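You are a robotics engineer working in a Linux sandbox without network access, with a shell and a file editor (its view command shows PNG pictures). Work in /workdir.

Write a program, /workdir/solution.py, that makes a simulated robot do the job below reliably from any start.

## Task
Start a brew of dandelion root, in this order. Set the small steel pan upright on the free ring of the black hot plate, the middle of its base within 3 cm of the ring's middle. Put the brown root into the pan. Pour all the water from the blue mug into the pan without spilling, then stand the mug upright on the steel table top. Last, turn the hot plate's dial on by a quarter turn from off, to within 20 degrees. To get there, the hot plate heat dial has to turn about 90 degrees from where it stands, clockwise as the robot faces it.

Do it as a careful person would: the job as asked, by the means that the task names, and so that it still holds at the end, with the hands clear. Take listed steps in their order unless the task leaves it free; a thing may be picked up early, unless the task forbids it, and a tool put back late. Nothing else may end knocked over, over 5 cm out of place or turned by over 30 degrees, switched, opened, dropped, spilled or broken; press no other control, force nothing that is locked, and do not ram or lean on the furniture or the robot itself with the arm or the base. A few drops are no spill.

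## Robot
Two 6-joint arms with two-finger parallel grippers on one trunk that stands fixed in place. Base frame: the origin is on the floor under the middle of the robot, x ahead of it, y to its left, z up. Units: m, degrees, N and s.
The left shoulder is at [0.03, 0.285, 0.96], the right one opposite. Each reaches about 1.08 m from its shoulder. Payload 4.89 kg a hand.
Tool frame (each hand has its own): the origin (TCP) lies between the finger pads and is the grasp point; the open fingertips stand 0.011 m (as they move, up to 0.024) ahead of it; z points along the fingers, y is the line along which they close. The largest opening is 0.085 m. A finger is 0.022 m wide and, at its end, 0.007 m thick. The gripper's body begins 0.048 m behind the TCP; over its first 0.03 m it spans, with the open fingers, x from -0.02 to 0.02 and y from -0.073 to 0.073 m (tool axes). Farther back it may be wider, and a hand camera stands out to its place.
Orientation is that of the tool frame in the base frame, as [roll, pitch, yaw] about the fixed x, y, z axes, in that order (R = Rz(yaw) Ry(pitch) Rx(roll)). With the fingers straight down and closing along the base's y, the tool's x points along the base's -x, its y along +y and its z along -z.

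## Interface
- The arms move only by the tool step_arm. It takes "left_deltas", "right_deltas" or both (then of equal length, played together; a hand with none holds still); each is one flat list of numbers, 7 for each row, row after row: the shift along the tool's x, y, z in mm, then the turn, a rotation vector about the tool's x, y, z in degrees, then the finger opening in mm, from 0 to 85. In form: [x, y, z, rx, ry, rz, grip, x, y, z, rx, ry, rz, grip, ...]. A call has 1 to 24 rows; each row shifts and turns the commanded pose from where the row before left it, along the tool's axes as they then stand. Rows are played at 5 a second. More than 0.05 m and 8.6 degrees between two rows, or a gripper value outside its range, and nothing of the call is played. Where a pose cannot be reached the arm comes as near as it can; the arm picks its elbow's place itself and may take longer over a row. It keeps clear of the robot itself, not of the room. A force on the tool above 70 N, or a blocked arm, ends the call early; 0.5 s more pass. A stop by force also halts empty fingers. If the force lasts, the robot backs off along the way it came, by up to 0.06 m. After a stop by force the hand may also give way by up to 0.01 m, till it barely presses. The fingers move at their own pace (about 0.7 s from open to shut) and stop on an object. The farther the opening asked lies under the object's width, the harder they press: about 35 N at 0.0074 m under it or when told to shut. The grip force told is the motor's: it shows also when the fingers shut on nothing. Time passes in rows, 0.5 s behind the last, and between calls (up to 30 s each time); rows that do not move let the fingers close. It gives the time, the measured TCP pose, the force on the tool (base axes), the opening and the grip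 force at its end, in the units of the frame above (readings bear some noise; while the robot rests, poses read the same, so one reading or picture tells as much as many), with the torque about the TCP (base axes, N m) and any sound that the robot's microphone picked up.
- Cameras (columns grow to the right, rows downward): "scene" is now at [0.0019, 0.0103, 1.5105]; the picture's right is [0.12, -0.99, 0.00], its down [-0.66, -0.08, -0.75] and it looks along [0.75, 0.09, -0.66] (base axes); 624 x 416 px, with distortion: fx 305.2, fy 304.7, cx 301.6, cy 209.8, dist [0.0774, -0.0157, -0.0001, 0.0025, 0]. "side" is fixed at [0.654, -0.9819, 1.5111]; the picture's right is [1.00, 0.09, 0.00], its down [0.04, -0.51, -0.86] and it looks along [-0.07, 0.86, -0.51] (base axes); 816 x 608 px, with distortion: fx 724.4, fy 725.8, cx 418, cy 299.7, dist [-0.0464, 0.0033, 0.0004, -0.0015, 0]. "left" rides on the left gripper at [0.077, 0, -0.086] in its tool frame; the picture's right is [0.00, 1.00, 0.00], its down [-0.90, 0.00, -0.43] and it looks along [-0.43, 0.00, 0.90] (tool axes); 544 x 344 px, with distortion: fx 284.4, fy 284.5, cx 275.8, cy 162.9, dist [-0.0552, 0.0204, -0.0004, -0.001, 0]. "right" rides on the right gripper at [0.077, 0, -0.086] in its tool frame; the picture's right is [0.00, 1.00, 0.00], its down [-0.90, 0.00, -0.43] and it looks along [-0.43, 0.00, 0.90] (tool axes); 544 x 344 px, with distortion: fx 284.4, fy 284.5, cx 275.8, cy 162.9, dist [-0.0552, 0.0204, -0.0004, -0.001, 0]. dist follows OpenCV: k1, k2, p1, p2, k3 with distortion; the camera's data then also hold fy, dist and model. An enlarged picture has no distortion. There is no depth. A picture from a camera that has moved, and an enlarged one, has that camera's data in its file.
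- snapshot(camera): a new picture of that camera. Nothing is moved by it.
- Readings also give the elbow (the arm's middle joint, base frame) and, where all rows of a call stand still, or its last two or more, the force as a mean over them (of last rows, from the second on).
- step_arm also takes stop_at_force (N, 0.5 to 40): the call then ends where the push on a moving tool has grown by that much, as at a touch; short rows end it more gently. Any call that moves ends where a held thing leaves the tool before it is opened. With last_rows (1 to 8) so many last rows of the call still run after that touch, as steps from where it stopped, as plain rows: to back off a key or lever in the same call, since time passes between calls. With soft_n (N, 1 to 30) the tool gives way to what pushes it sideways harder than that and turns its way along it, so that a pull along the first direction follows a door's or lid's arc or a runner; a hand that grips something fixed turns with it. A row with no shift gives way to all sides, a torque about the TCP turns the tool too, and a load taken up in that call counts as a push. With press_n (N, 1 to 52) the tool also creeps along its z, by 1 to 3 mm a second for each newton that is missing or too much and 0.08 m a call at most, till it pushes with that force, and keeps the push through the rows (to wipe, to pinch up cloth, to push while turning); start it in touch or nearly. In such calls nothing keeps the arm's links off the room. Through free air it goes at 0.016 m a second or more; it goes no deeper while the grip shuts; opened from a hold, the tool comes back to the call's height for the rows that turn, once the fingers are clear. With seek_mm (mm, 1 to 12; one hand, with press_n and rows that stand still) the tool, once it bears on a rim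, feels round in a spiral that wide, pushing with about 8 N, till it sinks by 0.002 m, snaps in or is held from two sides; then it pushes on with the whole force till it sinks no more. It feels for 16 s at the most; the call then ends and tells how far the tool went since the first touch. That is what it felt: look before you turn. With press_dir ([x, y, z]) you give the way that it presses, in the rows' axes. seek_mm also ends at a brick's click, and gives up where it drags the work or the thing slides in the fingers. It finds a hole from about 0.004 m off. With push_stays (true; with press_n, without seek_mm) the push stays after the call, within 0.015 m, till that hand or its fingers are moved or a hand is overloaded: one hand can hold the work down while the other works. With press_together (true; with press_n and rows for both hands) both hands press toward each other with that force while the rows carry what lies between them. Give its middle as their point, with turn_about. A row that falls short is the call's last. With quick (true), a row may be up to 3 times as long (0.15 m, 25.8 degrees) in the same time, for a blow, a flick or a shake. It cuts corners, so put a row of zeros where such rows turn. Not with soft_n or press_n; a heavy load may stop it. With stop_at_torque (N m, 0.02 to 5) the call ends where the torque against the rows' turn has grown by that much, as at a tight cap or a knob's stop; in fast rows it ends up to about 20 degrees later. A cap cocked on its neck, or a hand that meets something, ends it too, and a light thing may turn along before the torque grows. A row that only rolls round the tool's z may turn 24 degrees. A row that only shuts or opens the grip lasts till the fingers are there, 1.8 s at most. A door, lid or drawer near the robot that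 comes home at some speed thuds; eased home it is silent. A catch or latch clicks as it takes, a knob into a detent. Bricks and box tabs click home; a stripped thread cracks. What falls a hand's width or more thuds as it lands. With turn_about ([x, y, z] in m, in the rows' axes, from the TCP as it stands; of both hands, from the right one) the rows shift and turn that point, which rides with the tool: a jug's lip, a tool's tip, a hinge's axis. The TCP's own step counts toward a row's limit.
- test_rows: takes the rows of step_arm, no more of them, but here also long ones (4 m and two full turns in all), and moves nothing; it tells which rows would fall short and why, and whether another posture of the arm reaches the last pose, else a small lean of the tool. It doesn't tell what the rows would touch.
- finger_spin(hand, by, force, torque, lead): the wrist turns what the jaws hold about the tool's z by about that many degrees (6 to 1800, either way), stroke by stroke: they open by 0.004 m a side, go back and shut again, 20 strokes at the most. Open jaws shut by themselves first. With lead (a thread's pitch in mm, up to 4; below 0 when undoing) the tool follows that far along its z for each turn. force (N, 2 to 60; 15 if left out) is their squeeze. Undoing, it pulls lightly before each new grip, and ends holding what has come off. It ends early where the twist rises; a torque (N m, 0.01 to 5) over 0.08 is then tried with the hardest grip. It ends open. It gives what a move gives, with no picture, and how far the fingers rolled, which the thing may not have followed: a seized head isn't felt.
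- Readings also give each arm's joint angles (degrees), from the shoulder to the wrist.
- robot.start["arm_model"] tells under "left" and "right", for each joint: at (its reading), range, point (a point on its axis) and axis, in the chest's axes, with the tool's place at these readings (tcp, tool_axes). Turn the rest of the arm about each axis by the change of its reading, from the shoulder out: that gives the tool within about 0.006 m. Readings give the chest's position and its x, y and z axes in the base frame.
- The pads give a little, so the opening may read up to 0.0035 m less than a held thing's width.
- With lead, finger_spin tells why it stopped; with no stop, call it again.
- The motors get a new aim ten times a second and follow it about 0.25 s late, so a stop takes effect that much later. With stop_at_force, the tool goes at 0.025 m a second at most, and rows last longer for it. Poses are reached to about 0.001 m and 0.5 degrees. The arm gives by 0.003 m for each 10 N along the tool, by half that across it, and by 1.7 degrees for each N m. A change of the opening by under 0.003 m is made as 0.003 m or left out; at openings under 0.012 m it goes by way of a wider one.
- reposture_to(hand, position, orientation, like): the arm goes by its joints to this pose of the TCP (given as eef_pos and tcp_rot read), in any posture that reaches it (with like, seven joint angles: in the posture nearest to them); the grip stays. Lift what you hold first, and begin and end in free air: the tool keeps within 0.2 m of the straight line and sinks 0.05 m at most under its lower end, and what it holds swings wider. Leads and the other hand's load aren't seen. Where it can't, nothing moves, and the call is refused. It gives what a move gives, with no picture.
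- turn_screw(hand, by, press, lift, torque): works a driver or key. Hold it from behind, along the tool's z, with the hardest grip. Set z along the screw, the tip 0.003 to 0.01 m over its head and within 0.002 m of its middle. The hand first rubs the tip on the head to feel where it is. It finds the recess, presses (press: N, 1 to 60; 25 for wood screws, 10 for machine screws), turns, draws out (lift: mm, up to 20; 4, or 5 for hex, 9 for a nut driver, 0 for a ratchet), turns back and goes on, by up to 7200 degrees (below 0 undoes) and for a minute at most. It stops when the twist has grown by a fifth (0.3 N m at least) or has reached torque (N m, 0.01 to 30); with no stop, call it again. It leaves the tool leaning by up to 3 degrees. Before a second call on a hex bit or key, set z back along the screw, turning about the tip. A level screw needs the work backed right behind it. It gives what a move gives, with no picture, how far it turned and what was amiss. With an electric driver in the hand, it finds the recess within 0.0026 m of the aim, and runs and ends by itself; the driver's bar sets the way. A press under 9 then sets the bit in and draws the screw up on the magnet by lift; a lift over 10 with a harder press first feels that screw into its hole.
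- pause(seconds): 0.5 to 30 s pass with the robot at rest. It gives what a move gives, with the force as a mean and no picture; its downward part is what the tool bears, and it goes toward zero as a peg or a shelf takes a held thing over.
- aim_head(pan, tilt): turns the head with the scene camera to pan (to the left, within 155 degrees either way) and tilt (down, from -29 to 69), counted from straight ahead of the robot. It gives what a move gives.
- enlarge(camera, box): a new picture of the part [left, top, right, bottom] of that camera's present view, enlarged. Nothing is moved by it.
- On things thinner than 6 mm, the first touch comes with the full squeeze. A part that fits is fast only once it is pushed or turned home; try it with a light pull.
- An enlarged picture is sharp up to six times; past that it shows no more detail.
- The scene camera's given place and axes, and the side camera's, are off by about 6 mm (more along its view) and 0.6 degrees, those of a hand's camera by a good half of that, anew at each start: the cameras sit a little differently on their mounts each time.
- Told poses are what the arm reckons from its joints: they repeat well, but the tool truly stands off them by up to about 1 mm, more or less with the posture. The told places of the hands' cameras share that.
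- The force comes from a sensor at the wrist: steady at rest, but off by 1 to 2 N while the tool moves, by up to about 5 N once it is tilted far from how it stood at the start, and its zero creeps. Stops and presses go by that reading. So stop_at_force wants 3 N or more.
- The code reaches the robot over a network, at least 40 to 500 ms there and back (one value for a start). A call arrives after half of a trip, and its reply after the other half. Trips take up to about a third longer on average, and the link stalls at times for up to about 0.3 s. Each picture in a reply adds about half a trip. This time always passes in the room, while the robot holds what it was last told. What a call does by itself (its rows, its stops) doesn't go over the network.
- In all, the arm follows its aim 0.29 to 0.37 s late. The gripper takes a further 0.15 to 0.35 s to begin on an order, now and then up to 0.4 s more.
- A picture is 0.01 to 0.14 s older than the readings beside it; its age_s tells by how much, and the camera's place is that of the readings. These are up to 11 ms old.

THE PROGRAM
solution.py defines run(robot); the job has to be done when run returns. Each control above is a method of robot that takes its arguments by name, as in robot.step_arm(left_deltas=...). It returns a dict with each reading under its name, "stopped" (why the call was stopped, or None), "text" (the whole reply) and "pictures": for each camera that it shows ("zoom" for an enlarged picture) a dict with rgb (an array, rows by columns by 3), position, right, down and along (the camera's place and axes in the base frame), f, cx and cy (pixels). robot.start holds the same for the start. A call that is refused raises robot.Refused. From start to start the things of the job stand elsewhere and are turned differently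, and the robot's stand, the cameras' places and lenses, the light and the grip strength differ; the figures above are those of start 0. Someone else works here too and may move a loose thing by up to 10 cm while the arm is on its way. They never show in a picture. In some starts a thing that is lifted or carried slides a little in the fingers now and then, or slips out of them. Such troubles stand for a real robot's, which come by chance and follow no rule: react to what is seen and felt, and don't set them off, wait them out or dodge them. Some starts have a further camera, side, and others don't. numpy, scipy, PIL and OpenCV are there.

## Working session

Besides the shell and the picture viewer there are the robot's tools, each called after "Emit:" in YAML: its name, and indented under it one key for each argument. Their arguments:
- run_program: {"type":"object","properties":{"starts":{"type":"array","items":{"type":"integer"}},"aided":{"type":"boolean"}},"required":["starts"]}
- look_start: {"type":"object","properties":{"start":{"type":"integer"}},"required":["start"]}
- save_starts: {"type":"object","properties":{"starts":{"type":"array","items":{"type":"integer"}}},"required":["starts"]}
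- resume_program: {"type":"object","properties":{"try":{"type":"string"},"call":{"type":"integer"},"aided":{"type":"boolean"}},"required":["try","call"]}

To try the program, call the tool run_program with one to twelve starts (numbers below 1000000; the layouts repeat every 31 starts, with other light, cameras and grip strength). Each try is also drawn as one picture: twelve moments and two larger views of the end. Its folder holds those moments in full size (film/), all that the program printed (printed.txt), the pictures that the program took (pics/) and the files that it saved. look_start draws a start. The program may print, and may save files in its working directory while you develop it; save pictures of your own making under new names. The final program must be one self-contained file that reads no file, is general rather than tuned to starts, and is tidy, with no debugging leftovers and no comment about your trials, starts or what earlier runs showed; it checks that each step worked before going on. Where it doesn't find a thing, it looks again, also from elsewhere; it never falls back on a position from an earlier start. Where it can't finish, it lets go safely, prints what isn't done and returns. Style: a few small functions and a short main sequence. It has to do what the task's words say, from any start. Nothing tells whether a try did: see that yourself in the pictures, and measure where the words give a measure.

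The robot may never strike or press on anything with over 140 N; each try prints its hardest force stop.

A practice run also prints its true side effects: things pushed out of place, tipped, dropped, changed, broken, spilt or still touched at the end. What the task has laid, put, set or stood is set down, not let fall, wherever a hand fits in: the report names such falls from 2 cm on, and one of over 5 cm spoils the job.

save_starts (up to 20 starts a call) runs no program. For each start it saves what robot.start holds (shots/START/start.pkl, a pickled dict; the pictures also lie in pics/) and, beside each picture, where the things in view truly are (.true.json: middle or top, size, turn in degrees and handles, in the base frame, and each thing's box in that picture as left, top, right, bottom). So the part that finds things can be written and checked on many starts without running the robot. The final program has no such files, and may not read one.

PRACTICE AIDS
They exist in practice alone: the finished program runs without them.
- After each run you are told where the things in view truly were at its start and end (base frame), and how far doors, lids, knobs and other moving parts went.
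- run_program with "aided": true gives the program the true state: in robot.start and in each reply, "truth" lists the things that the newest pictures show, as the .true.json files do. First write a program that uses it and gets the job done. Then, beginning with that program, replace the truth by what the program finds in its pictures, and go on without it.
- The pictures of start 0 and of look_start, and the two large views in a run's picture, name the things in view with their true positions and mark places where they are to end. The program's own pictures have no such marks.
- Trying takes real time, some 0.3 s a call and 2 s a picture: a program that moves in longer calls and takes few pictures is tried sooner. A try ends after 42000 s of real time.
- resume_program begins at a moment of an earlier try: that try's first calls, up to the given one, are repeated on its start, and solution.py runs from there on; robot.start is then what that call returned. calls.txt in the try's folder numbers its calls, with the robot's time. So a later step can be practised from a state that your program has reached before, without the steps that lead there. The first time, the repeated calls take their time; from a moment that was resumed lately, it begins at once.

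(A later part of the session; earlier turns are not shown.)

```bash
cd /workdir; sed -n 800,1257p solution.py
```

```text
    return best_above(0.45, fits)


# ---------------------------------------------------------------- the robot at the table


class Trouble(Exception):
    """A step can't go on as planned."""


def require(condition, otherwise):
    if not condition:
        raise Trouble(otherwise)


class Hand:
    def __init__(self, robot, side):
        self.robot, self.side, self.grip, self.trail = robot, side, 85.0, []
        self.read(robot.start)

    def read(self, reply):
        self.pose = shift(*reply[self.side + "_eef_pos"])
        self.pose[:3, :3] = Rotation.from_euler("xyz", reply[self.side + "_tcp_rot"], degrees=True).as_matrix()
        self.width, self.pressure = reply[self.side + "_grip_width"], reply[self.side + "_finger_force"]
        return reply["stopped"]

    def holds(self):
        return self.width > 0.002 and self.pressure > 4

    def nearest(self, poses):
        return int(np.argmin([stride(self.pose, pose) for pose in poses]))

    def play(self, poses, **options):
        """Play these poses as rows; returns why that ended early, if it did."""
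        for start in range(0, len(poses), 24):
            chunk, rows = poses[start:start + 24], []
            for a, b in zip([self.pose] + chunk, chunk):
                step = inv(a) @ b
                rows += [*step[:3, 3] * 1000, *Rotation.from_matrix(step[:3, :3]).as_rotvec(degrees=True), self.grip]
            stopped = self.read(self.robot.step_arm(**{self.side + "_deltas": list(map(float, rows))}, **options))
            self.trail += chunk[:1 + self.nearest(chunk)]
            if stopped or np.greater(gap(self.pose, chunk[-1]), (0.01, 4)).any():
                return stopped or "it fell short"
        return None

    def move(self, *path, grip=None, step=0.04, twist=7.0):
        self.grip = self.grip if grip is None else grip
        stopped = self.play(between([self.pose, *path], step, twist))
        require(not stopped, f"the arm was stopped: {stopped}")

    def feel(self, goal, force, step=0.005):
        """Go slowly toward the goal; True if that ends at a touch."""
        return bool(self.play(between([self.pose, goal], step), stop_at_force=force))

    def retrace(self):
        """Go back along the trail, higher up if that is stopped, and down till what is held bears."""
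        origin = self.trail[0]
        way = [pose for pose in self.trail[::-1] if gap(pose, origin)[0] > 0.035] + [lifted(origin, 0.03)]
        for rise in (0, 0.03, 0.06):
            way = way[1 + self.nearest(way):] or way[-1:]
            if not self.play(between([self.pose] + [lifted(pose, rise) for pose in way], 0.02, 4)):
                break
        self.feel(lifted(origin, -0.01), 4.5)

    def squeeze(self, grip, **options):
        self.grip = grip
        self.play([self.pose], **options)

    def view(self, box=None):
        if box:
            return View(self.robot.enlarge(camera=self.side, box=box)["pictures"]["zoom"])
        return View(self.robot.snapshot(camera=self.side)["pictures"][self.side], self.width)


class Bench:
    """The working hand, what it holds, and where things were last seen."""

    def __init__(self, robot):
        self.robot, self.hands = robot, {side: Hand(robot, side) for side in ("left", "right")}
        self.hand = self.idle = self.plate = self.held = self.hold = self.root_in_pan = None
        self.places, self.doubted, self.poured = {}, {}, False

    def blocks(self, but=None):
        blocks = [block(np.eye(4), *spans) for spans in TRUNK] + [block(self.plate, *spans) for spans in FURNITURE]
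        for vessel in (PAN, MUG):
            if vessel.name in self.places and vessel is not but:
                blocks += vessel_blocks(vessel, self.places[vessel.name])
        return blocks + arm_blocks(self.idle.side, self.idle.pose)

    def go(self, goal, load=NO_LOAD, **manner):
        score, path = route(self.hand.side, self.hand.pose, goal, self.blocks(but=self.held), load)
        require(score > 0, "there is no free way for the arm")
        self.hand.move(*path[1:], **manner)

    def views(self, spot, distance, facing=(0, 0, -1), count=2, box=None):
        """Views of a spot by the hand camera, each from another side."""
        poses = viewpoints(self.hand.side, self.hand.pose, spot, distance, self.blocks(), facing)
        while poses and count:
            score, path = route(self.hand.side, self.hand.pose, poses[0], self.blocks())
            poses = [pose for pose in poses if gap(pose, path[-1])[1] > (35 if score > 0.5 else 1)]
            if score > 0.5:
                count -= 1
                self.hand.move(*path[1:], grip=85)
                yield self.hand.view(box)

    def head_view(self, pan, tilt, box):
        self.robot.aim_head(pan=pan, tilt=tilt)
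        return View(self.robot.enlarge(camera="scene", box=box)["pictures"]["zoom"])

    def sweep(self):
        """Views of the surroundings: by the head, and by the hands where their arms are in its way."""
        for hand in self.hands.values():
            hand.move(parked(hand.side))
        for aside in (0, -35, 35):
            yield self.head_view(self.robot.start["head pan, tilt"][0] + aside, 38, [132, 90, 492, 330])
            for hand in self.hands.values():
                hand.move(parked(hand.side, aside))
                yield hand.view()

    def locate_plate(self):
        """Find the hot plate, choose the arm on its side, and take a closer look."""
        for view in self.sweep():
            self.plate = find_plate(view)
            if self.plate is not None:
                left, right = self.hands["left"], self.hands["right"]
                self.hand, self.idle = (left, right) if self.plate[1, 3] > 0 else (right, left)
                self.idle.move(parked(self.idle.side))
                for near in self.views(mapped(self.plate, (-0.03, 0, PLATE_Z)), 0.42):
                    plate = find_plate(near)
                    if plate is not None:
                        self.plate = plate
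                        return
                self.go(parked(self.hand.side))
        raise Trouble("I can't find the hot plate")

    def guesses(self, thing):
        """Where a thing may be: where it was last seen, then what shows in wide views of the table."""
        if thing.name in self.places:
            yield self.places[thing.name]
        for x, y in ((-0.12, 0.25), (-0.15, 0.0), (-0.15, 0.5)):
            for view in self.views(mapped(self.plate, (x, y, TABLE_Z)), 0.52):
                for other in (PAN, MUG, ROOT):
                    pose = find(view, other, self.plate) if other is thing or other.name not in self.places else None
                    if pose is not None:
                        self.places[other.name] = pose
                        if other is thing:
                            yield pose

    def locate(self, thing):
        for guess in self.guesses(thing):
            for view in self.views(mapped(guess, thing.middle), 0.3):
                pose = find(view, thing, self.plate, guess)
                if pose is not None:
                    self.places[thing.name] = pose
                    return pose
        raise Trouble(f"I can't find the {thing.name}")

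    def doubt(self, thing):
        """Have a thing looked for anew, unless that has been done already and it was found at the same place."""
        earlier, self.doubted[thing.name] = self.doubted.get(thing.name, np.eye(4)), self.places[thing.name]
        require(gap(earlier, self.places[thing.name])[0] < 0.02, f"I can't see the {thing.name} where it was")

    def confirm(self, thing):
        """See that a thing is still where it was, and tell its place, made more exact across the fingers."""
        place, across = self.places[thing.name], self.hand.pose[:3, 1] * (1, 1, 0)
        seen = refit(self.hand.view(), thing, place)
        if seen is not None:
            return shift(*across * (across @ (seen - place)[:3, 3])) @ place
        self.doubt(thing)
        return place

    def glance(self, vessel):
        """See by the head, unless the arm hides it, that a vessel hasn't been moved while the hand looked elsewhere."""
        place = self.places[vessel.name]
        x, y, z = place[:3, 3] - HEAD
        view = self.head_view(bearing((x, y)), bearing((np.hypot(x, y), -z)), [222, 140, 402, 260])
        seen = next(peaks(vessel_likeness(view, vessel, place), place @ AROUND, 1))
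        if gap(seen, place)[0] > 0.038 and not arm_hides(self.hand.side, self.hand.pose, view.eye, place[:3, 3]):
            self.doubt(vessel)

    def seize(self, vessel, plan, opening):
        """Come down on a vessel and shut the fingers on it; returns where it stands."""
        hand = self.hand
        self.go(lifted(self.places[vessel.name] @ plan.grasp, HOVER), grip=opening)
        place = self.confirm(vessel)
        grasp = place @ plan.grasp
        hand.move(lifted(grasp, HOVER - 0.01))
        require(not hand.feel(grasp, 3.5), f"the hand met something on its way down to the {vessel.name}")
        hand.squeeze(0)
        require(hand.holds(), f"the fingers missed the {vessel.name}")
        return place

    def release(self, vessel, place, opening):
        self.hand.squeeze(opening)
        self.held, self.places[vessel.name] = None, place
        self.hand.move(lifted(self.hand.pose, HOVER), step=0.015)

    def pick_up(self, vessel, plan):
        place = self.seize(vessel, plan, vessel.opening)
        self.held, self.hold, self.hand.trail = vessel, plan.hold, [place @ plan.grasp]
        self.hand.move(lifted(place @ plan.grasp, 0.01), lifted(place @ plan.hold, 0.03), step=0.008, twist=2)

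    def check_mug(self):
        """See how the mug lies in the fingers by now; returns its tilt."""
        tool = self.hand.pose
        seen = find_held_mug(self.hand.view(), tool @ inv(self.hold), tool)
        require(seen is not None, "I can't see the mug in the fingers")
        self.hold = inv(seen) @ tool
        return np.degrees(np.arccos(seen[2, 2]))

    def carry(self, goal):
        self.go(goal, vessel_balls(self.held, self.hold), step=0.02, twist=4)

    def stand(self, place):
        """Carry the held vessel over this place, lower it till it bears there, and let go."""
        hand, vessel = self.hand, self.held
        self.carry(lifted(place @ self.hold, CARRY))
        if vessel is MUG:
            self.check_mug()
            hand.move(lifted(place @ self.hold, 0.03), step=0.015, twist=3)
        require(hand.feel(lifted(place @ self.hold, -0.015), 4.5), f"the {vessel.name} didn't come to stand")
        self.release(vessel, place, vessel.opening)

    def pull_pan(self):
        """Slide the pan nearer by its handle."""
        plan = plan_pull(self.hand.side, self.places["pan"], self.plate, self.blocks(but=PAN))
        require(plan, "the pan is out of reach")
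        self.seize(PAN, plan, 70)
        self.hand.move(*plan.path, step=0.01, twist=2)
        self.release(PAN, plan.path[-1] @ inv(plan.hold), 70)
        return self.locate(PAN)

    def move_vessel(self, vessel, places):
        pose, blocks, shape = self.places[vessel.name], self.blocks(but=vessel), vessel
        if vessel is PAN and self.root_in_pan is not None:
            shape = PAN._replace(parts=np.r_[PAN.parts, root_balls(inv(self.root_in_pan))])
        plan = plan_carry(self.hand.side, shape, pose, places, blocks)
        if vessel is PAN and pose[2, 3] < TABLE_Z + 0.01 and (not plan or plan.score < 0.1):
            plan = plan_carry(self.hand.side, shape, self.pull_pan(), places, blocks)
        require(plan, f"the {vessel.name} is out of reach")
        self.pick_up(vessel, plan)
        self.stand(plan.path[-1] @ inv(plan.hold))
        return self.locate(vessel)

    def let_go(self):
        """Put back what the hand still holds, the way it came, and lift the hand clear."""
        hand = self.hand
        if self.held and hand.holds():
            hand.retrace()
        self.held = None
        hand.squeeze(hand.grip if hand.grip > 20 else min(1000 * hand.width + 22, 85))
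        hand.play(between([hand.pose, lifted(hand.pose, HOVER)], 0.015))


# ---------------------------------------------------------------- the job


def set_pan(bench):
    def off_ring(pan):
        return gap(pan, bench.plate @ shift(z=PLATE_Z))[0]

    require(next(bench.guesses(MUG), None) is not None, "I can't find the mug, which the arm has to keep clear of")
    if off_ring(bench.locate(PAN)) > 0.017:
        require(off_ring(bench.move_vessel(PAN, ring_places(bench.plate))) < 0.017, "the pan stands off the ring")


def root_is_in_pan(bench, looks):
    for view in bench.views(mapped(bench.places["pan"], PAN.middle), 0.3, count=looks):
        pan = refit(view, PAN, bench.places["pan"])
        root = None if pan is None else find_root_in_pan(view, pan)
        if root is not None:
            bench.root_in_pan = inv(pan) @ root
            return True
    return False


def straddle_root(bench, grasp):
    """Bring the fingers down on both sides of the root, till they touch the table."""
    hand = bench.hand
    bench.go(bench.places["root"] @ grasp @ shift(z=-HOVER), grip=26)
    grasp = bench.confirm(ROOT) @ grasp
    hand.move(grasp @ shift(z=-0.045))
    require(not hand.feel(lifted(grasp, 0.008), 3.5), "the hand met something on its way down to the root")
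    hand.feel(lifted(grasp, -0.008), 3)
    hand.move(lifted(hand.pose, 0.001))


def free_root(bench):
    """Find the root. Where it lies too close to something for an upright grasp, draw it out with slanting fingers."""
    hand, root = bench.hand, bench.locate(ROOT)
    if root_grasps(hand.side, root, bench.blocks()):
        return root
    grasp, drawn = plan_draw(hand.side, root, bench.plate, bench.blocks())
    require(grasp is not None, "the root is out of reach")
    straddle_root(bench, grasp)
    hand.squeeze(17)
    hand.move(drawn @ inv(root) @ hand.pose, step=0.007)
    hand.squeeze(26)
    hand.move(hand.pose @ shift(z=-HOVER), step=0.015)
    bench.places["root"] = drawn
    return bench.locate(ROOT)


def take_root(bench, grasp):
    hand = bench.hand
    straddle_root(bench, grasp)
    hand.squeeze(ROOT_GRIP)
    require(hand.holds(), "the fingers missed the root")
    clear = plan_lift(hand.side, hand.pose, grasp, bench.blocks())
    bench.held, hand.trail = ROOT, [clear]
    hand.move(lifted(clear, 0.003), lifted(clear, 0.03), step=0.008)


def lay_root(bench, plan):
    hand, (above, laid) = bench.hand, plan.path
    bench.go(above, root_balls(plan.hold), step=0.03)
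    bench.confirm(PAN)
    hand.move(lifted(laid, 0.03), step=0.015)
    hand.feel(lifted(laid, 0.003), 3, step=0.002)  # no lower, as a root snaps when its end is pressed
    depth = PLATE_Z + PAN.height - mapped(hand.pose, ROOT_SEAT)[2]
    require(depth > 0.005, "the root has turned in the fingers and would lie across the rim")
    hand.squeeze(22)
    bench.held = None
    hand.move(above, step=0.015)


def pour_from(bench, mug):
    return plan_pour(bench.hand.side, mug, bench.places["pan"], bench.root_in_pan, bench.blocks(but=MUG))


def add_root(bench):
    set_pan(bench)
    if root_is_in_pan(bench, 1):
        return
    pour = pour_from(bench, bench.locate(MUG)) or pour_from(bench, table_places(bench.plate)[0])
    require(pour, "there is no room to pour into the pan")
    tipped_mug = pour.path[-1] @ inv(pour.hold)
    plan = plan_root(bench.hand.side, free_root(bench), bench.places["pan"], tipped_mug, bench.blocks(but=PAN))
    require(plan, "the root is out of reach")
    take_root(bench, plan.grasp)
    lay_root(bench, plan)
    require(root_is_in_pan(bench, 3), "I can't see the root in the pan")


def take_mug(bench):
    """Bring the mug upright over the pan; where it stands too awkwardly for pouring, stand it elsewhere first."""
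    plan = pour_from(bench, bench.locate(MUG))
    if not plan or plan.score < 0.3:
        plan = pour_from(bench, bench.move_vessel(MUG, table_places(bench.plate)))
    require(plan, "the mug is out of reach")
    bench.pick_up(MUG, plan)
    bench.carry(plan.path[0])
    bench.glance(PAN)


def tip_mug(bench, path):
    """Tip the mug along this path, further if it has slid back in the fingers, and right it again."""
    hand, hold, trail, blocks = bench.hand, bench.hold, list(bench.hand.trail), bench.blocks(but=MUG)
    hand.move(*path[LEAD_IN], step=0.015, twist=3)
    for part, seconds in ((STROKE, 1), (REST, 2.5)):
        hand.move(*path[part])
        bench.robot.pause(seconds=seconds)
    bench.poured = bench.check_mug() >= EMPTY_TILT
    further, back = path[-1] @ inv(hold) @ bench.hold, [lifted(pose, 0.025) for pose in path[:0:-1]]
    if not bench.poured and ease(hand.side, [hand.pose, further], blocks) > 0:
        hand.move(further, step=0.008, twist=3)
        bench.robot.pause(seconds=2.5)
        bench.poured = bench.check_mug() >= EMPTY_TILT
    hand.move(*back if ease(hand.side, back, blocks) > 0 else path[::-1], step=0.02)
    hand.trail = trail


def pour_water(bench):
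    if bench.poured:
        return
    set_pan(bench)
    take_mug(bench)
    bench.check_mug()
    found = pours(bench.hand.side, bench.hold, bench.places["pan"], bench.root_in_pan, bench.blocks(but=MUG))
    found = best_pours(found, bench.hold, bench.hand.pose, 200)
    require(found and found[0][0] > 0.1, "the mug has slid too far in the fingers")
    path = found[0][1]
    bench.carry(path[0])
    tip_mug(bench, path)
    require(bench.poured, "the mug didn't tip far enough")


def stand_mug(bench):
    if bench.held:
        hand = bench.hand
        bench.stand(plan_stand(hand.side, hand.pose, bench.hold, table_places(bench.plate), bench.blocks(but=MUG)))
    if bench.locate(MUG)[2, 3] > TABLE_Z + 0.01:
        bench.move_vessel(MUG, table_places(bench.plate))


def read_dial(bench):
    """The dial's frame, and how far it has been turned on."""
    expected = bench.plate @ DIAL
    for view in bench.views(mapped(expected, (-0.015, 0, 0)), 0.22, expected[:3, 0], 3, [166, 93, 386, 233]):
        dial = find_dial(view, bench.plate)
        if dial is not None:
            moved = inv(expected) @ dial
            return expected @ shift(*moved[:3, 3] * 0.6), np.degrees(np.arctan2(moved[2, 1], moved[1, 1]))
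    raise Trouble("I can't see the dial")


def twist_dial(bench, dial, by):
    """Grip the dial and turn it in three strokes, letting the hand settle on its middle before each."""
    hand, angles = bench.hand, np.linspace(-by / 2, by / 2, 19)
    bench.go(dial_pose(dial, angles[0], 0.03, 0.06), grip=48)
    try:
        require(not hand.feel(dial_pose(dial, angles[0], 0.026), 3.5), "the hand met something on its way to the dial")
        require(hand.feel(dial_pose(dial, angles[0], 0.0), 3), "the fingers didn't reach the dial's foot")
        dial = dial @ shift(0.012 + mapped(inv(dial), (hand.pose @ shift(z=0.014))[:3, 3])[0])
        hand.move(dial_pose(dial, angles[0]))
        for start in (0, 6, 12):
            hand.squeeze(0, soft_n=3)
            require(hand.width > 0.028, "the fingers missed the dial")
            dial = shift(*(hand.pose - dial_pose(dial, angles[start]))[:3, 3]) @ dial
            hand.move(*[dial_pose(dial, angle) for angle in angles[start + 1:start + 7]])
    finally:
        hand.squeeze(48)
        hand.play(between([hand.pose, hand.pose @ shift(z=-HOVER)], 0.015))


def turn_dial(bench):
    set_pan(bench)
    dial, angle = read_dial(bench)
    if abs(angle - 90) > 13:
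        twist_dial(bench, dial, 90 if abs(angle) < 13 else 90 - angle)
        require(abs(read_dial(bench)[1] - 90) <= 13, "the dial doesn't stand at a quarter turn")


STEPS = [("set the pan on the ring", set_pan), ("put the root into the pan", add_root), ("pour the water", pour_water),
         ("stand the mug on the table", stand_mug), ("turn the dial", turn_dial)]


def attempt(step, bench, tries=5):
    for left in reversed(range(tries)):
        try:
            return step(bench)
        except (Trouble, bench.robot.Refused) as trouble:
            print(f"{trouble}." + (" I'll try again." if left else ""))
            bench.let_go()
    raise Trouble("that went wrong too often")


def run(robot):
    bench, todo = Bench(robot), list(STEPS)
    try:
        bench.locate_plate()
        while todo:
            attempt(todo[0][1], bench)
            todo.pop(0)
        bench.go(parked(bench.hand.side))
    except (Trouble, robot.Refused) as trouble:
        print(f"Stopping, as {trouble}.")
    print("Not done: " + "; ".join(name for name, _ in todo) + "." if todo else "The brew is started.")
```

```bash
cd /workdir; cat dev/mk_mugs.py; ls runs | tail -30; cat dev/final.sh; cat dev/build.sh; cat dev/table2.py | head -80
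```

```text
import sys,glob,os,json,cv2,numpy as np
rows=[]
for d in sorted(glob.glob('/workdir/runs/%s_*'%sys.argv[1])):
    P=sorted(p for p in glob.glob(d+'/pics/*.png') if not os.path.basename(p).startswith('000'))
    z=[i for i,p in enumerate(P) if 'zoom' in p]
    last=max(i for i,p in enumerate(P) if 'zoom' not in p)
    glance=max(i for i in z if i<last)
    before=P[glance-2]; after=P[last-1]
    def crop(p):
        im=cv2.imread(p); return cv2.resize(im[103:223,216:336],(140,140),interpolation=cv2.INTER_CUBIC)
    a=np.hstack([crop(before),crop(after),crop(P[last])]); cv2.putText(a,d.split('start')[-1],(4,16),0,0.6,(0,0,255),2); rows.append(a)
while len(rows)%3: rows.append(0*rows[0])
cv2.imwrite('/workdir/dev/mugs_%s.png'%sys.argv[1],np.vstack([np.hstack(rows[i:i+3]) for i in range(0,len(rows),3)]))
146_start240
146_start241
146_start242
146_start243
146_start244
146_start245
146_start246
146_start247
146_start248
146_start249
146_start250
146_start251
147_start242
148_start118
148_start242
149_start242
150_start242
151_start252
151_start253
151_start254
151_start255
151_start256
151_start257
151_start258
151_start259
151_start260
151_start261
151_start262
151_start273
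152_start257
cd /workdir; cat dev/p_core.py dev/p_plan.py dev/p_see.py dev/p_job.py | grep -v 'NOTE(' > solution.py
python -m py_compile solution.py; awk 'length>120{print FILENAME": "FNR": "length}' solution.py | wc -l; wc -l solution.py
cd /workdir; cat dev/p_core.py dev/p_plan.py dev/p_see.py dev/p_job.py dev/p_debug.py > solution.py; python -m py_compile solution.py; python -m pyflakes solution.py 2>/dev/null
import json,glob,pickle,os,numpy as np
def truth(s):
    th={}
    for f in glob.glob(f'shots/{s}/pics/*.true.json'):
        for t in json.load(open(f))['things']: th[t['name']]=t
    return th
if __name__=='__main__':
  names=set()
  for s in range(0,400):
    if not os.path.exists(f'shots/{s}'): continue
    th=truth(s); names|=set(th)
    d=pickle.load(open(f'shots/{s}/start.pkl','rb'))
    dl=th['hot plate heat dial']; ax=np.array(dl['axis'][:2]); ax=-ax/np.linalg.norm(ax); yaw=np.degrees(np.arctan2(ax[1],ax[0]))
    R=np.array([[ax[0],ax[1]],[-ax[1],ax[0]]]); o=np.array(dl['centre'][:2])
    f=lambda t:'(%.3f %.3f %4.0f)'%(*(R@(np.array(t['centre'][:2])-o)),(t['yaw']-yaw+180)%360-180)
    g=lambda t:'(%.2f %.2f)'%(*t['centre'][:2],)
    print('%2d'%s,len(d['pictures']),'yaw %4.0f'%yaw,'dial',g(dl),'%.3f'%dl['centre'][2],dl['now'],'| pan',f(th['milk pan']),'root',f(th['dandelion root']),'mug',f(th['enamel mug']),'| abs pan',g(th['milk pan']),'root',g(th['dandelion root']),'mug',g(th['enamel mug']), th['enamel mug']['size'][0],th['milk pan']['size'][0],th['dandelion root']['size'][0])
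  print(names)
```

```bash
cd /workdir; ls runs/151_start257 runs/151_start257/pics runs/151_start257/film; cat runs/151_start257/printed.txt; cat runs/151_start257/calls.txt | head -60
```

```text
runs/151_start257:
calls.txt
film
film.png
pics
printed.txt
solution.py

runs/151_start257/film:
00_0s.png
01_16s.png
02_33s.png
03_46s.png
04_58s.png
05_71s.png
06_90s.png
07_102s.png
08_121s.png
09_136s.png
10_159s.png
11_172s.png

runs/151_start257/pics:
000_left.json
000_left.png
000_right.json
000_right.png
000_scene.json
000_scene.png
000_side.json
000_side.png
005_zoom.json
005_zoom.png
009_right.json
009_right.png
012_right.json
012_right.png
014_right.json
014_right.png
018_right.json
018_right.png
030_right.json
030_right.png
032_right.json
032_right.png
035_right.json
035_right.png
037_right.json
037_right.png
040_right.json
040_right.png
043_right.json
043_right.png
046_right.json
046_right.png
050_right.json
050_right.png
055_right.json
055_right.png
061_right.json
061_right.png
064_right.json
064_right.png
069_right.json
069_right.png
073_right.json
073_right.png
076_right.json
076_right.png
084_right.json
084_right.png
087_right.json
087_right.png
the arm was stopped: stopped in row 5 (right hand): the held thing left the tool; the commanded pose is now the measured one. I'll try again.
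I can't find the pan. I'll try again.
I can't see the pan where it was. I'll try again.
the fingers missed the pan. I'll try again.
I can't see the pan where it was.
Stopping, as that went wrong too often.
Not done: set the pan on the ring; put the root into the pan; pour the water; stand the mug on the table; turn the dial.
1 3.9 s step_arm
2 7.4 s step_arm
3 8.8 s aim_head
4 9.1 s enlarge
5 11.3 s step_arm
6 16.1 s step_arm
7 16.4 s snapshot
8 21.9 s step_arm
9 22.2 s snapshot
10 25.4 s step_arm
11 25.8 s snapshot
12 33.4 s step_arm
13 35.0 s step_arm
14 35.3 s snapshot
15 37.0 s step_arm
16 40.2 s step_arm
17 41.9 s step_arm
18 44.0 s step_arm
19 46.0 s step_arm
20 47.5 s step_arm
21 49.5 s step_arm
22 51.5 s step_arm
23 51.8 s snapshot
24 54.5 s step_arm
25 54.9 s snapshot
26 58.1 s step_arm
27 58.4 s snapshot
28 61.8 s step_arm
29 62.1 s snapshot
30 65.4 s step_arm
31 65.8 s snapshot
32 71.2 s step_arm
33 71.6 s snapshot
34 77.1 s step_arm
35 77.5 s snapshot
36 83.7 s step_arm
37 86.4 s step_arm
38 86.8 s snapshot
39 88.3 s step_arm
40 90.4 s step_arm
41 95.1 s step_arm
42 95.5 s snapshot
43 102.1 s step_arm
44 107.9 s step_arm
45 108.3 s snapshot
46 121.3 s step_arm
47 121.7 s snapshot
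48 123.1 s step_arm
49 125.1 s step_arm
50 127.9 s step_arm
51 128.2 s snapshot
52 134.5 s step_arm
53 136.2 s step_arm
54 136.6 s snapshot
55 150.2 s step_arm
56 150.5 s snapshot
57 152.0 s step_arm
58 155.0 s step_arm
59 157.4 s step_arm
60 159.1 s step_arm
```

```bash
cd /workdir; sed -i 's/^    z=\[i for i,p in enumerate(P) if .zoom. in p\]$/    z=[i for i,p in enumerate(P) if "zoom" in p]\n    if len(z)<3: continue/' dev/mk_mugs.py; python dev/mk_mugs.py 151; ls dev/mugs_151.png
```

```text
dev/mugs_151.png
```

View /workdir/dev/mugs_151.png

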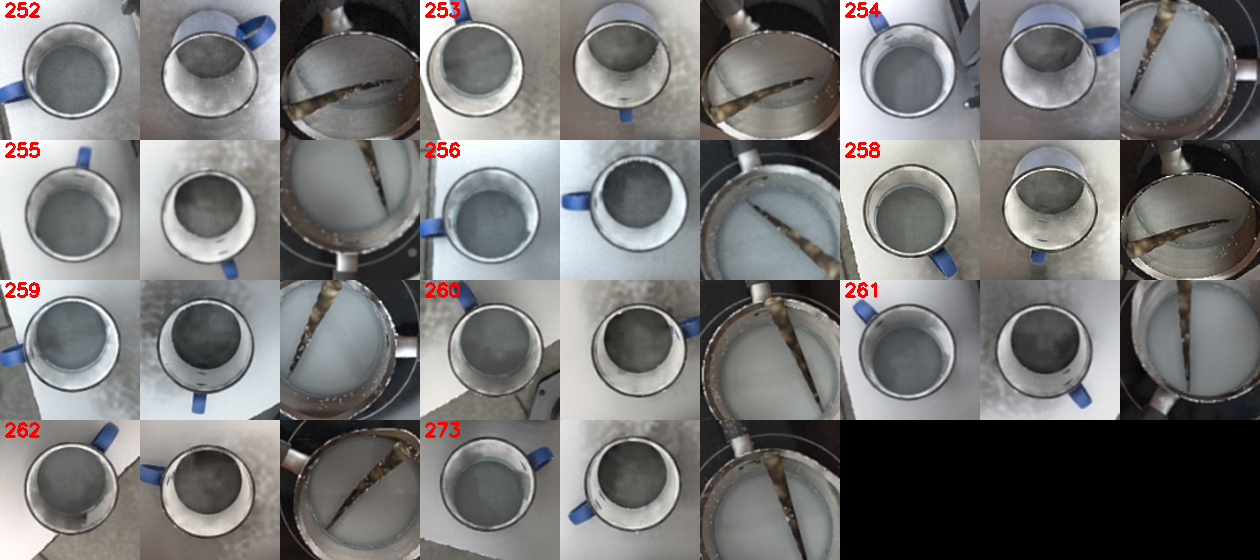

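View /workdir/runs/151_start257/film.png

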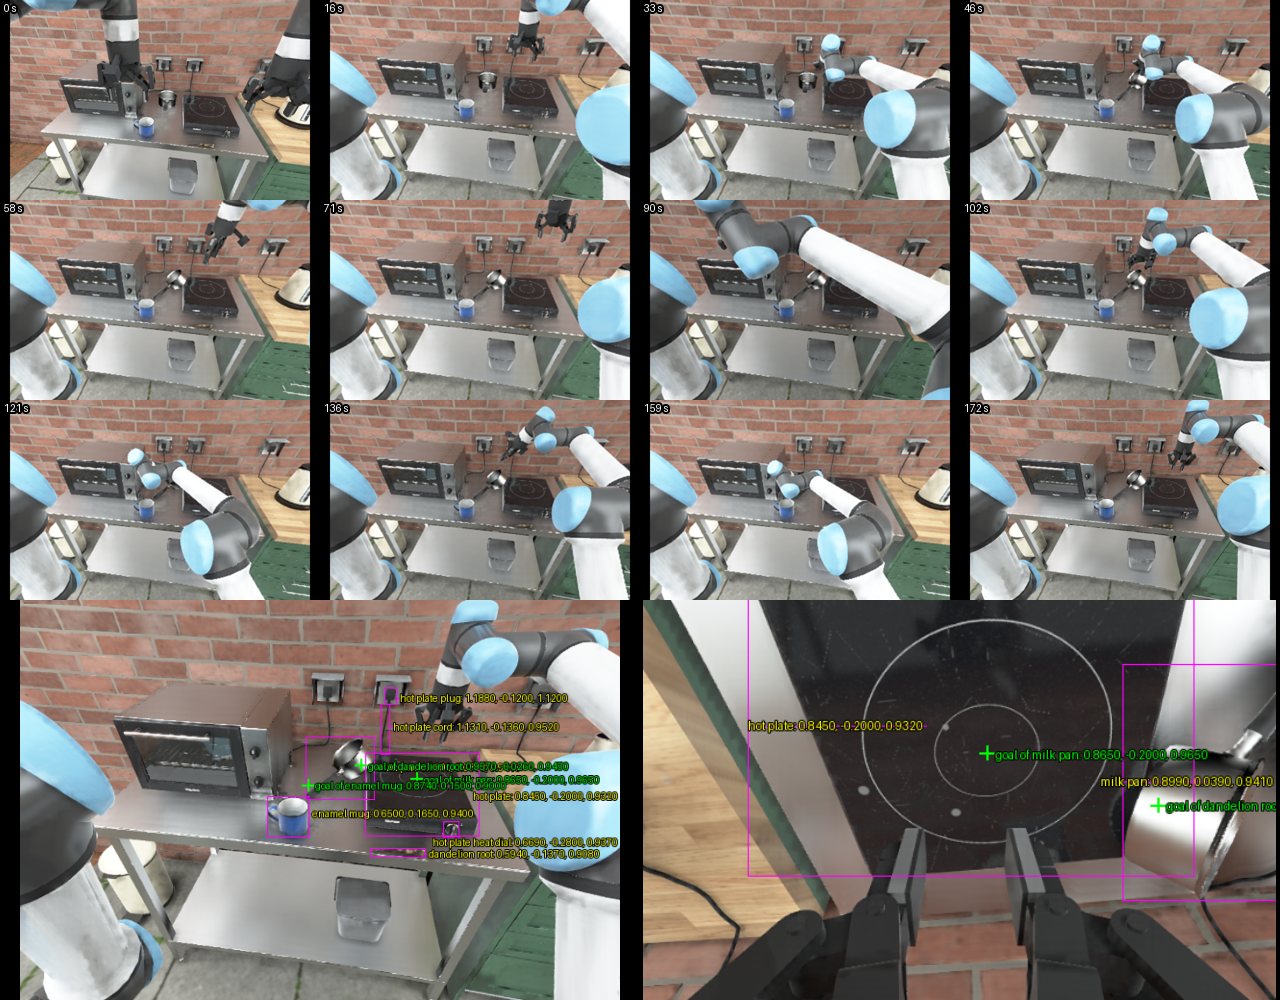

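```bash
cd /workdir; python - <<'E'
import cv2,numpy as np
n=['030','032','035','037','040','043']
im=[cv2.imread(f'runs/151_start257/pics/{k}_right.png') for k in n]
for k,i in zip(n,im): cv2.putText(i,k,(4,20),0,0.7,(0,0,255),2)
cv2.imwrite('dev/m257.png',np.vstack([np.hstack(im[:2]),np.hstack(im[2:4]),np.hstack(im[4:])]))
E
cat dev/base.py | head -60; cat dev/p_debug.py; grep -n "NOTE" dev/p_*.py | head -30
```

```text
import numpy as np, cv2, pickle
from scipy.spatial.transform import Rotation as Rot

def pose_of(r, h):
    return np.array(r[h+'_eef_pos']), Rot.from_euler('xyz', r[h+'_tcp_rot'], degrees=True).as_matrix()
def Rz(a): return Rot.from_euler('z',a,degrees=True).as_matrix()
def Ry(a): return Rot.from_euler('y',a,degrees=True).as_matrix()
def Rx(a): return Rot.from_euler('x',a,degrees=True).as_matrix()
DOWN=np.diag([-1.,1,-1])
def rows_to(p0,R0,p1,R1,grip,step=0.04,turn=7.5):
    rv=Rot.from_matrix(R0.T@R1).as_rotvec(degrees=True)
    n=int(max(1,np.ceil(np.linalg.norm(p1-p0)/step),np.ceil(np.linalg.norm(rv)/turn)))
    rows=[];R=R0
    for i in range(n):
        rows.append([*(R.T@(p1-p0)/n*1000),*(rv/n),grip]); R=R@Rot.from_rotvec(rv/n,degrees=True).as_matrix()
    return rows
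class Bot:
    def __init__(s,robot): s.robot=robot; s.r=robot.start; s.grip={'left':85,'right':85}; s.n=0
    def go(s,h,p,R=None,grip=None,step=0.04,turn=7.5,**kw):
        if grip is not None: s.grip[h]=grip
        p0,R0=pose_of(s.r,h)
        if R is None: R=R0
        rows=rows_to(p0,R0,np.array(p,float),R,s.grip[h],step,turn)
        for i in range(0,len(rows),24):
            s.r=s.robot.step_arm(**{h+'_deltas':[float(x) for r in rows[i:i+24] for x in r]},**kw)
            if s.r['stopped']: print('stopped',s.r['stopped']); break
        q,Rq=pose_of(s.r,h)
        print(h,'at',q,'err',np.round((q-p)*1000,1),'ang %.1f'%np.degrees(Rot.from_matrix(Rq.T@R).magnitude()),'F',s.r[h+'_force'],'T',s.r[h+'_torque'],'w',s.r[h+'_grip_width'],s.r[h+'_finger_force'],s.r[h+'_joint angles'],'t',s.r['clock'])
        return s.r
def project(c,P):
    P=np.atleast_2d(P)-c['position']; z=P@c['along']; x=P@c['right']/z; y=P@c['down']/z
    if 'dist' in c:
        k1,k2,p1,p2,k3=c['dist']; r2=x*x+y*y; k=1+k1*r2+k2*r2*r2
        x,y=x*k+2*p1*x*y+p2*(r2+2*x*x),y*k+p1*(r2+2*y*y)+2*p2*x*y
    return np.c_[c['f']*x+c['cx'],c.get('fy',c['f'])*y+c['cy']]
def zoom(robot,cam,c,P,rad):
    u=project(c,P)[0]; h=rad*c['f']/((np.array(P)-c['position'])@c['along'])
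    H,W=c['rgb'].shape[:2]
    box=[max(0,u[0]-h*1.3),max(0,u[1]-h),min(W,u[0]+h*1.3),min(H,u[1]+h)]
    return robot.enlarge(camera=cam,box=[int(b) for b in box])


import pickle, sys
def heading(p): return bearing(p[:3,0])
def NOTE(*a):
    f=sys._getframe(1); w=[]
    while f and f.f_code.co_name not in ('attempt','run'): w.append(f.f_code.co_name); f=f.f_back
    print('  .',*[round(float(x),4 if abs(x)<0.05 else 2) if isinstance(x,(float,np.floating)) else x for x in a],'@','<'.join([n for n in w if n not in('best_above','find','refit','find_vessel','find_root')][:3]))
_locate=Bench.locate
def _loc(self,thing):
    P=_locate(self,thing); t=next((t for t in self.robot.truth if t['name']=={'pan':'milk pan','mug':'enamel mug','root':'dandelion root'}[thing.name]),None)
    l=inv(self.plate)@P; e=''
    if t:
        dx,dy={'pan':(-0.075,0.003),'mug':(-0.016,0),'root':(0,0)}[thing.name]; d=inv(shift(*t['centre'][:2])@turn(z=t['yaw'])@shift(dx,dy))@P
        e='err %.0f %.0f %.0f'%(d[0,3]*1000,d[1,3]*1000,heading(d))
    print('  = %s %.3f %.3f %.3f %.0f'%(thing.name,*l[:3,3],heading(l)),e); return P
Bench.locate=_loc
class _Spy:
    def __init__(self, robot):
        self.robot, self.start, self.Refused, self.n, self.log, self.last, self.clock = robot, robot.start, robot.Refused, 0, [], {}, 0
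        self.widths = {}; self.note(robot.start, 'start')
    def note(self, reply, where):
        self.truth = reply.get('truth', [])
        for t in reply.get('truth', []):
            if t['name'] in ('milk pan', 'enamel mug', 'dandelion root'):
                key = (*np.round(t['centre'], 3).tolist(), round(t.get('yaw', 0)), round(t.get('tilt', 0)))
                old = self.last.get(t['name'])
                if old and (np.abs(np.subtract(key, old)) > (.002, .002, .002, 2, 2)).any():
                    print('      truth', t['name'], key, 'at', where)
                self.last[t['name']] = key
    def __getattr__(self, name):
        def call(**kw):
            reply = getattr(self.robot, name)(**kw); self.n += 1
            f = sys._getframe(1); where = []
            while f and f.f_code.co_name not in ('attempt', 'run'):
                where.append(f.f_code.co_name); f = f.f_back
            where = '<'.join(where)
            self.note(reply, where)
            if reply.get('stopped') and 'as much as was asked' not in reply['stopped']:
                print('   STOP', self.n, where, reply['stopped'])
            heard = [l for l in reply['text'].split('\n') if l.startswith('heard')]
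            if heard: print('   ', self.n, where, heard)
            for cam, p in (reply.get('pictures') or {}).items():
                if 'truth' in reply: p['truth'] = reply['truth']
                if name in ('snapshot', 'enlarge'):
                    self.log.append(dict(p, rgb=cv2.imencode('.png', p['rgb'])[1].tobytes(), where=where, call=self.n, cam=cam, width=self.widths.get(kw['camera'])))
            self.widths.update({c: reply[c + '_grip_width'] for c in ('left', 'right') if c + '_grip_width' in reply})
            self.clock = reply.get('clock', self.clock)
            return reply
        return call
_run = run
def run(robot):
    spy, out = _Spy(robot), sys.stdout
    sys.stdout = open('debug.txt', 'w')
    try:
        _run(spy)
    finally:
        print('calls', spy.n, 'clock', spy.clock)
        sys.stdout.close(); sys.stdout = out
        print(''.join(l for l in open('debug.txt') if 'again' in l or 'Stopping' in l or 'Not done' in l or 'STOP' in l)[:900], end='')
        pickle.dump(spy.log, open('log.pkl', 'wb'))
dev/p_debug.py:5:def NOTE(*a):
dev/p_job.py:177:        NOTE('glance', gap(seen, place)[0])
dev/p_job.py:190:        NOTE('pinched', hand.width, hand.pressure)
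dev/p_job.py:209:        NOTE('mug tilt', np.degrees(np.arccos(seen[2, 2])), 'slid %.3f %.0f' % gap(self.hold, inv(seen) @ tool), self.hand.width)
dev/p_job.py:224:        NOTE('stood at', (hand.pose - place @ self.hold)[:3, 3].round(4), hand.width)
dev/p_job.py:288:    NOTE('root touch', (hand.pose - grasp)[2, 3], 'tilt', np.degrees(np.arcsin(grasp[2, 1])))
dev/p_job.py:312:    NOTE('root grip', hand.width, hand.pressure)
dev/p_job.py:315:    NOTE('clear', (clear - hand.pose)[:3, 3].round(3))
dev/p_job.py:326:    NOTE('laid', (hand.pose - laid)[:3, 3].round(4), hand.width, hand.pressure)
dev/p_job.py:328:    NOTE('depth', depth)
dev/p_job.py:359:    NOTE('pour plan', plan.score)
dev/p_job.py:392:    NOTE('pour', found[0][0], gap(bench.hand.pose, path[0])[1], 'room', stream_room(path[-1] @ inv(bench.hold), bench.places['pan'] @ bench.root_in_pan))
dev/p_job.py:413:            NOTE('dial', moved[:3, 3].round(4), np.degrees(np.arctan2(moved[2, 1], moved[1, 1])))
dev/p_job.py:430:            NOTE('centred', (inv(dial_pose(dial, angles[start])) @ hand.pose)[:3, 3].round(4), gap(dial_pose(dial, angles[start]), hand.pose)[1], hand.width)
dev/p_see.py:109:    NOTE('fit', score)
dev/p_see.py:168:        if rim_score > 0.7: NOTE(vessel.name, rim_score, handle_score, np.sort(skin)[-5:].mean() - np.median(view.blue))
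```

View /workdir/dev/m257.png

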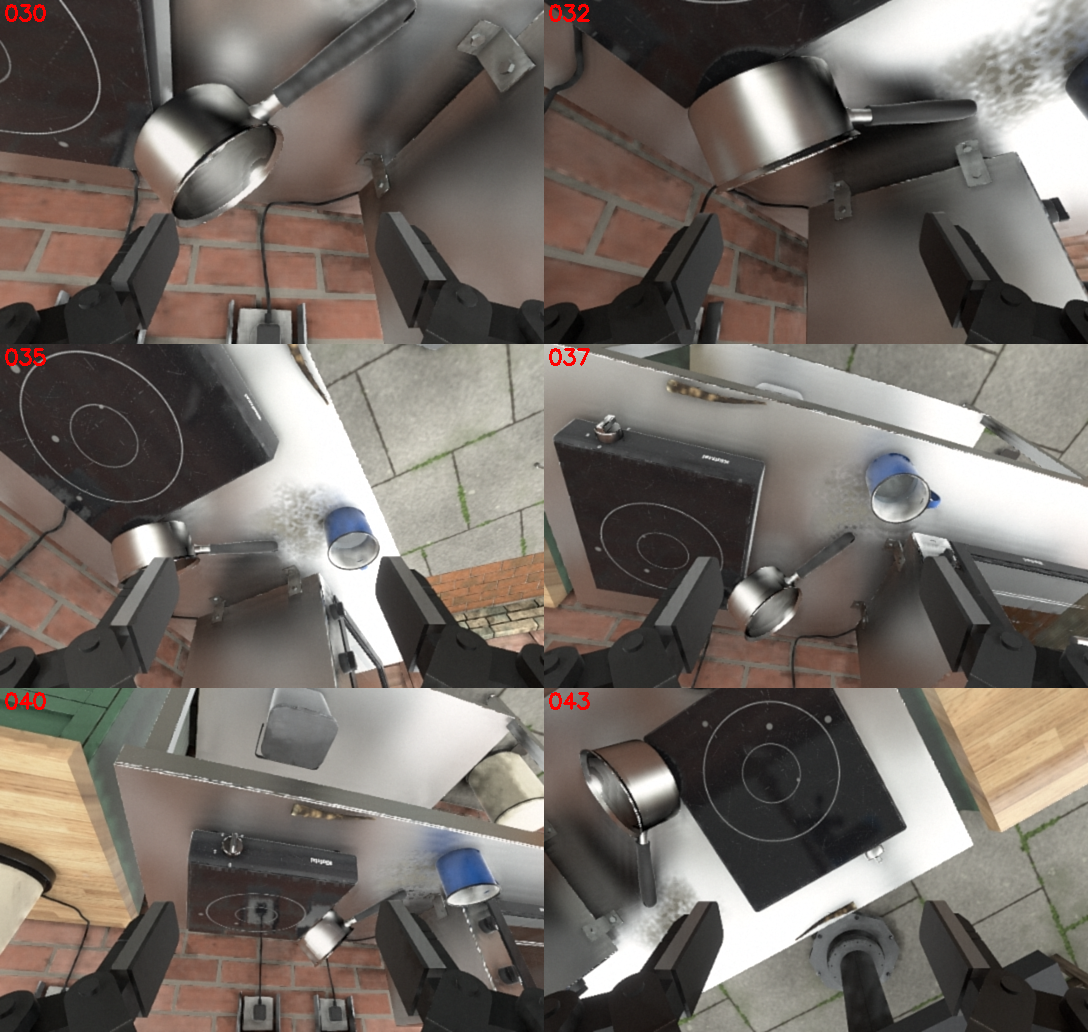

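```bash
cd /workdir; for d in $(ls -d runs/*_start* | sort -t/ -k2 -n); do if grep -q "left the tool" $d/printed.txt $d/debug.txt 2>/dev/null; then echo "$d: $(grep -h 'STOP.*left the tool' $d/debug.txt 2>/dev/null | cut -c1-90 | tr '\n' '|') || $(tail -1 $d/printed.txt | cut -c1-60)"; fi; done; ls -d runs/*_start* | wc -l
```

```text
runs/010_start7:    STOP 43 play<feel<add_root stopped in row 10 (right hand): the held thing left the tool| || Not done: pour the water and stand the mug on the table; tur
runs/018_start49:    STOP 42 play<squeeze<take_root<add_root stopped in row 1 (right hand): the held thing l| || the pan seems to have been moved. I'll try again.
runs/036_start51:    STOP 19 play<move<go<carry<stand<move_vessel<set_pan stopped in row 19 (right hand): th| || Not done: set the pan on the ring; put the root into the pan
runs/037_start51:  || 18 stopped in row 3 (right hand): the held thing left the to
runs/068_start88:    STOP 18 play<move<go<carry<stand<move_vessel<set_pan stopped in row 4 (right hand): the| || the arm was stopped: stopped in row 4 (right hand): the held
runs/079_start97:    STOP 34 play<move<go<carry<stand<move_vessel<set_pan<add_root stopped in row 6 (right h| || the arm was stopped: stopped in row 6 (right hand): the held
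runs/135_start206:  || The brew is started.
runs/136_start214:  || The brew is started.
runs/146_start241:  || The brew is started.
runs/148_start242:    STOP 18 play<move<go<carry<stand<move_vessel<set_pan stopped in row 5 (right hand): the| || Not done: put the root into the pan.
runs/151_start257:  || Not done: set the pan on the ring; put the root into the pan
328
```

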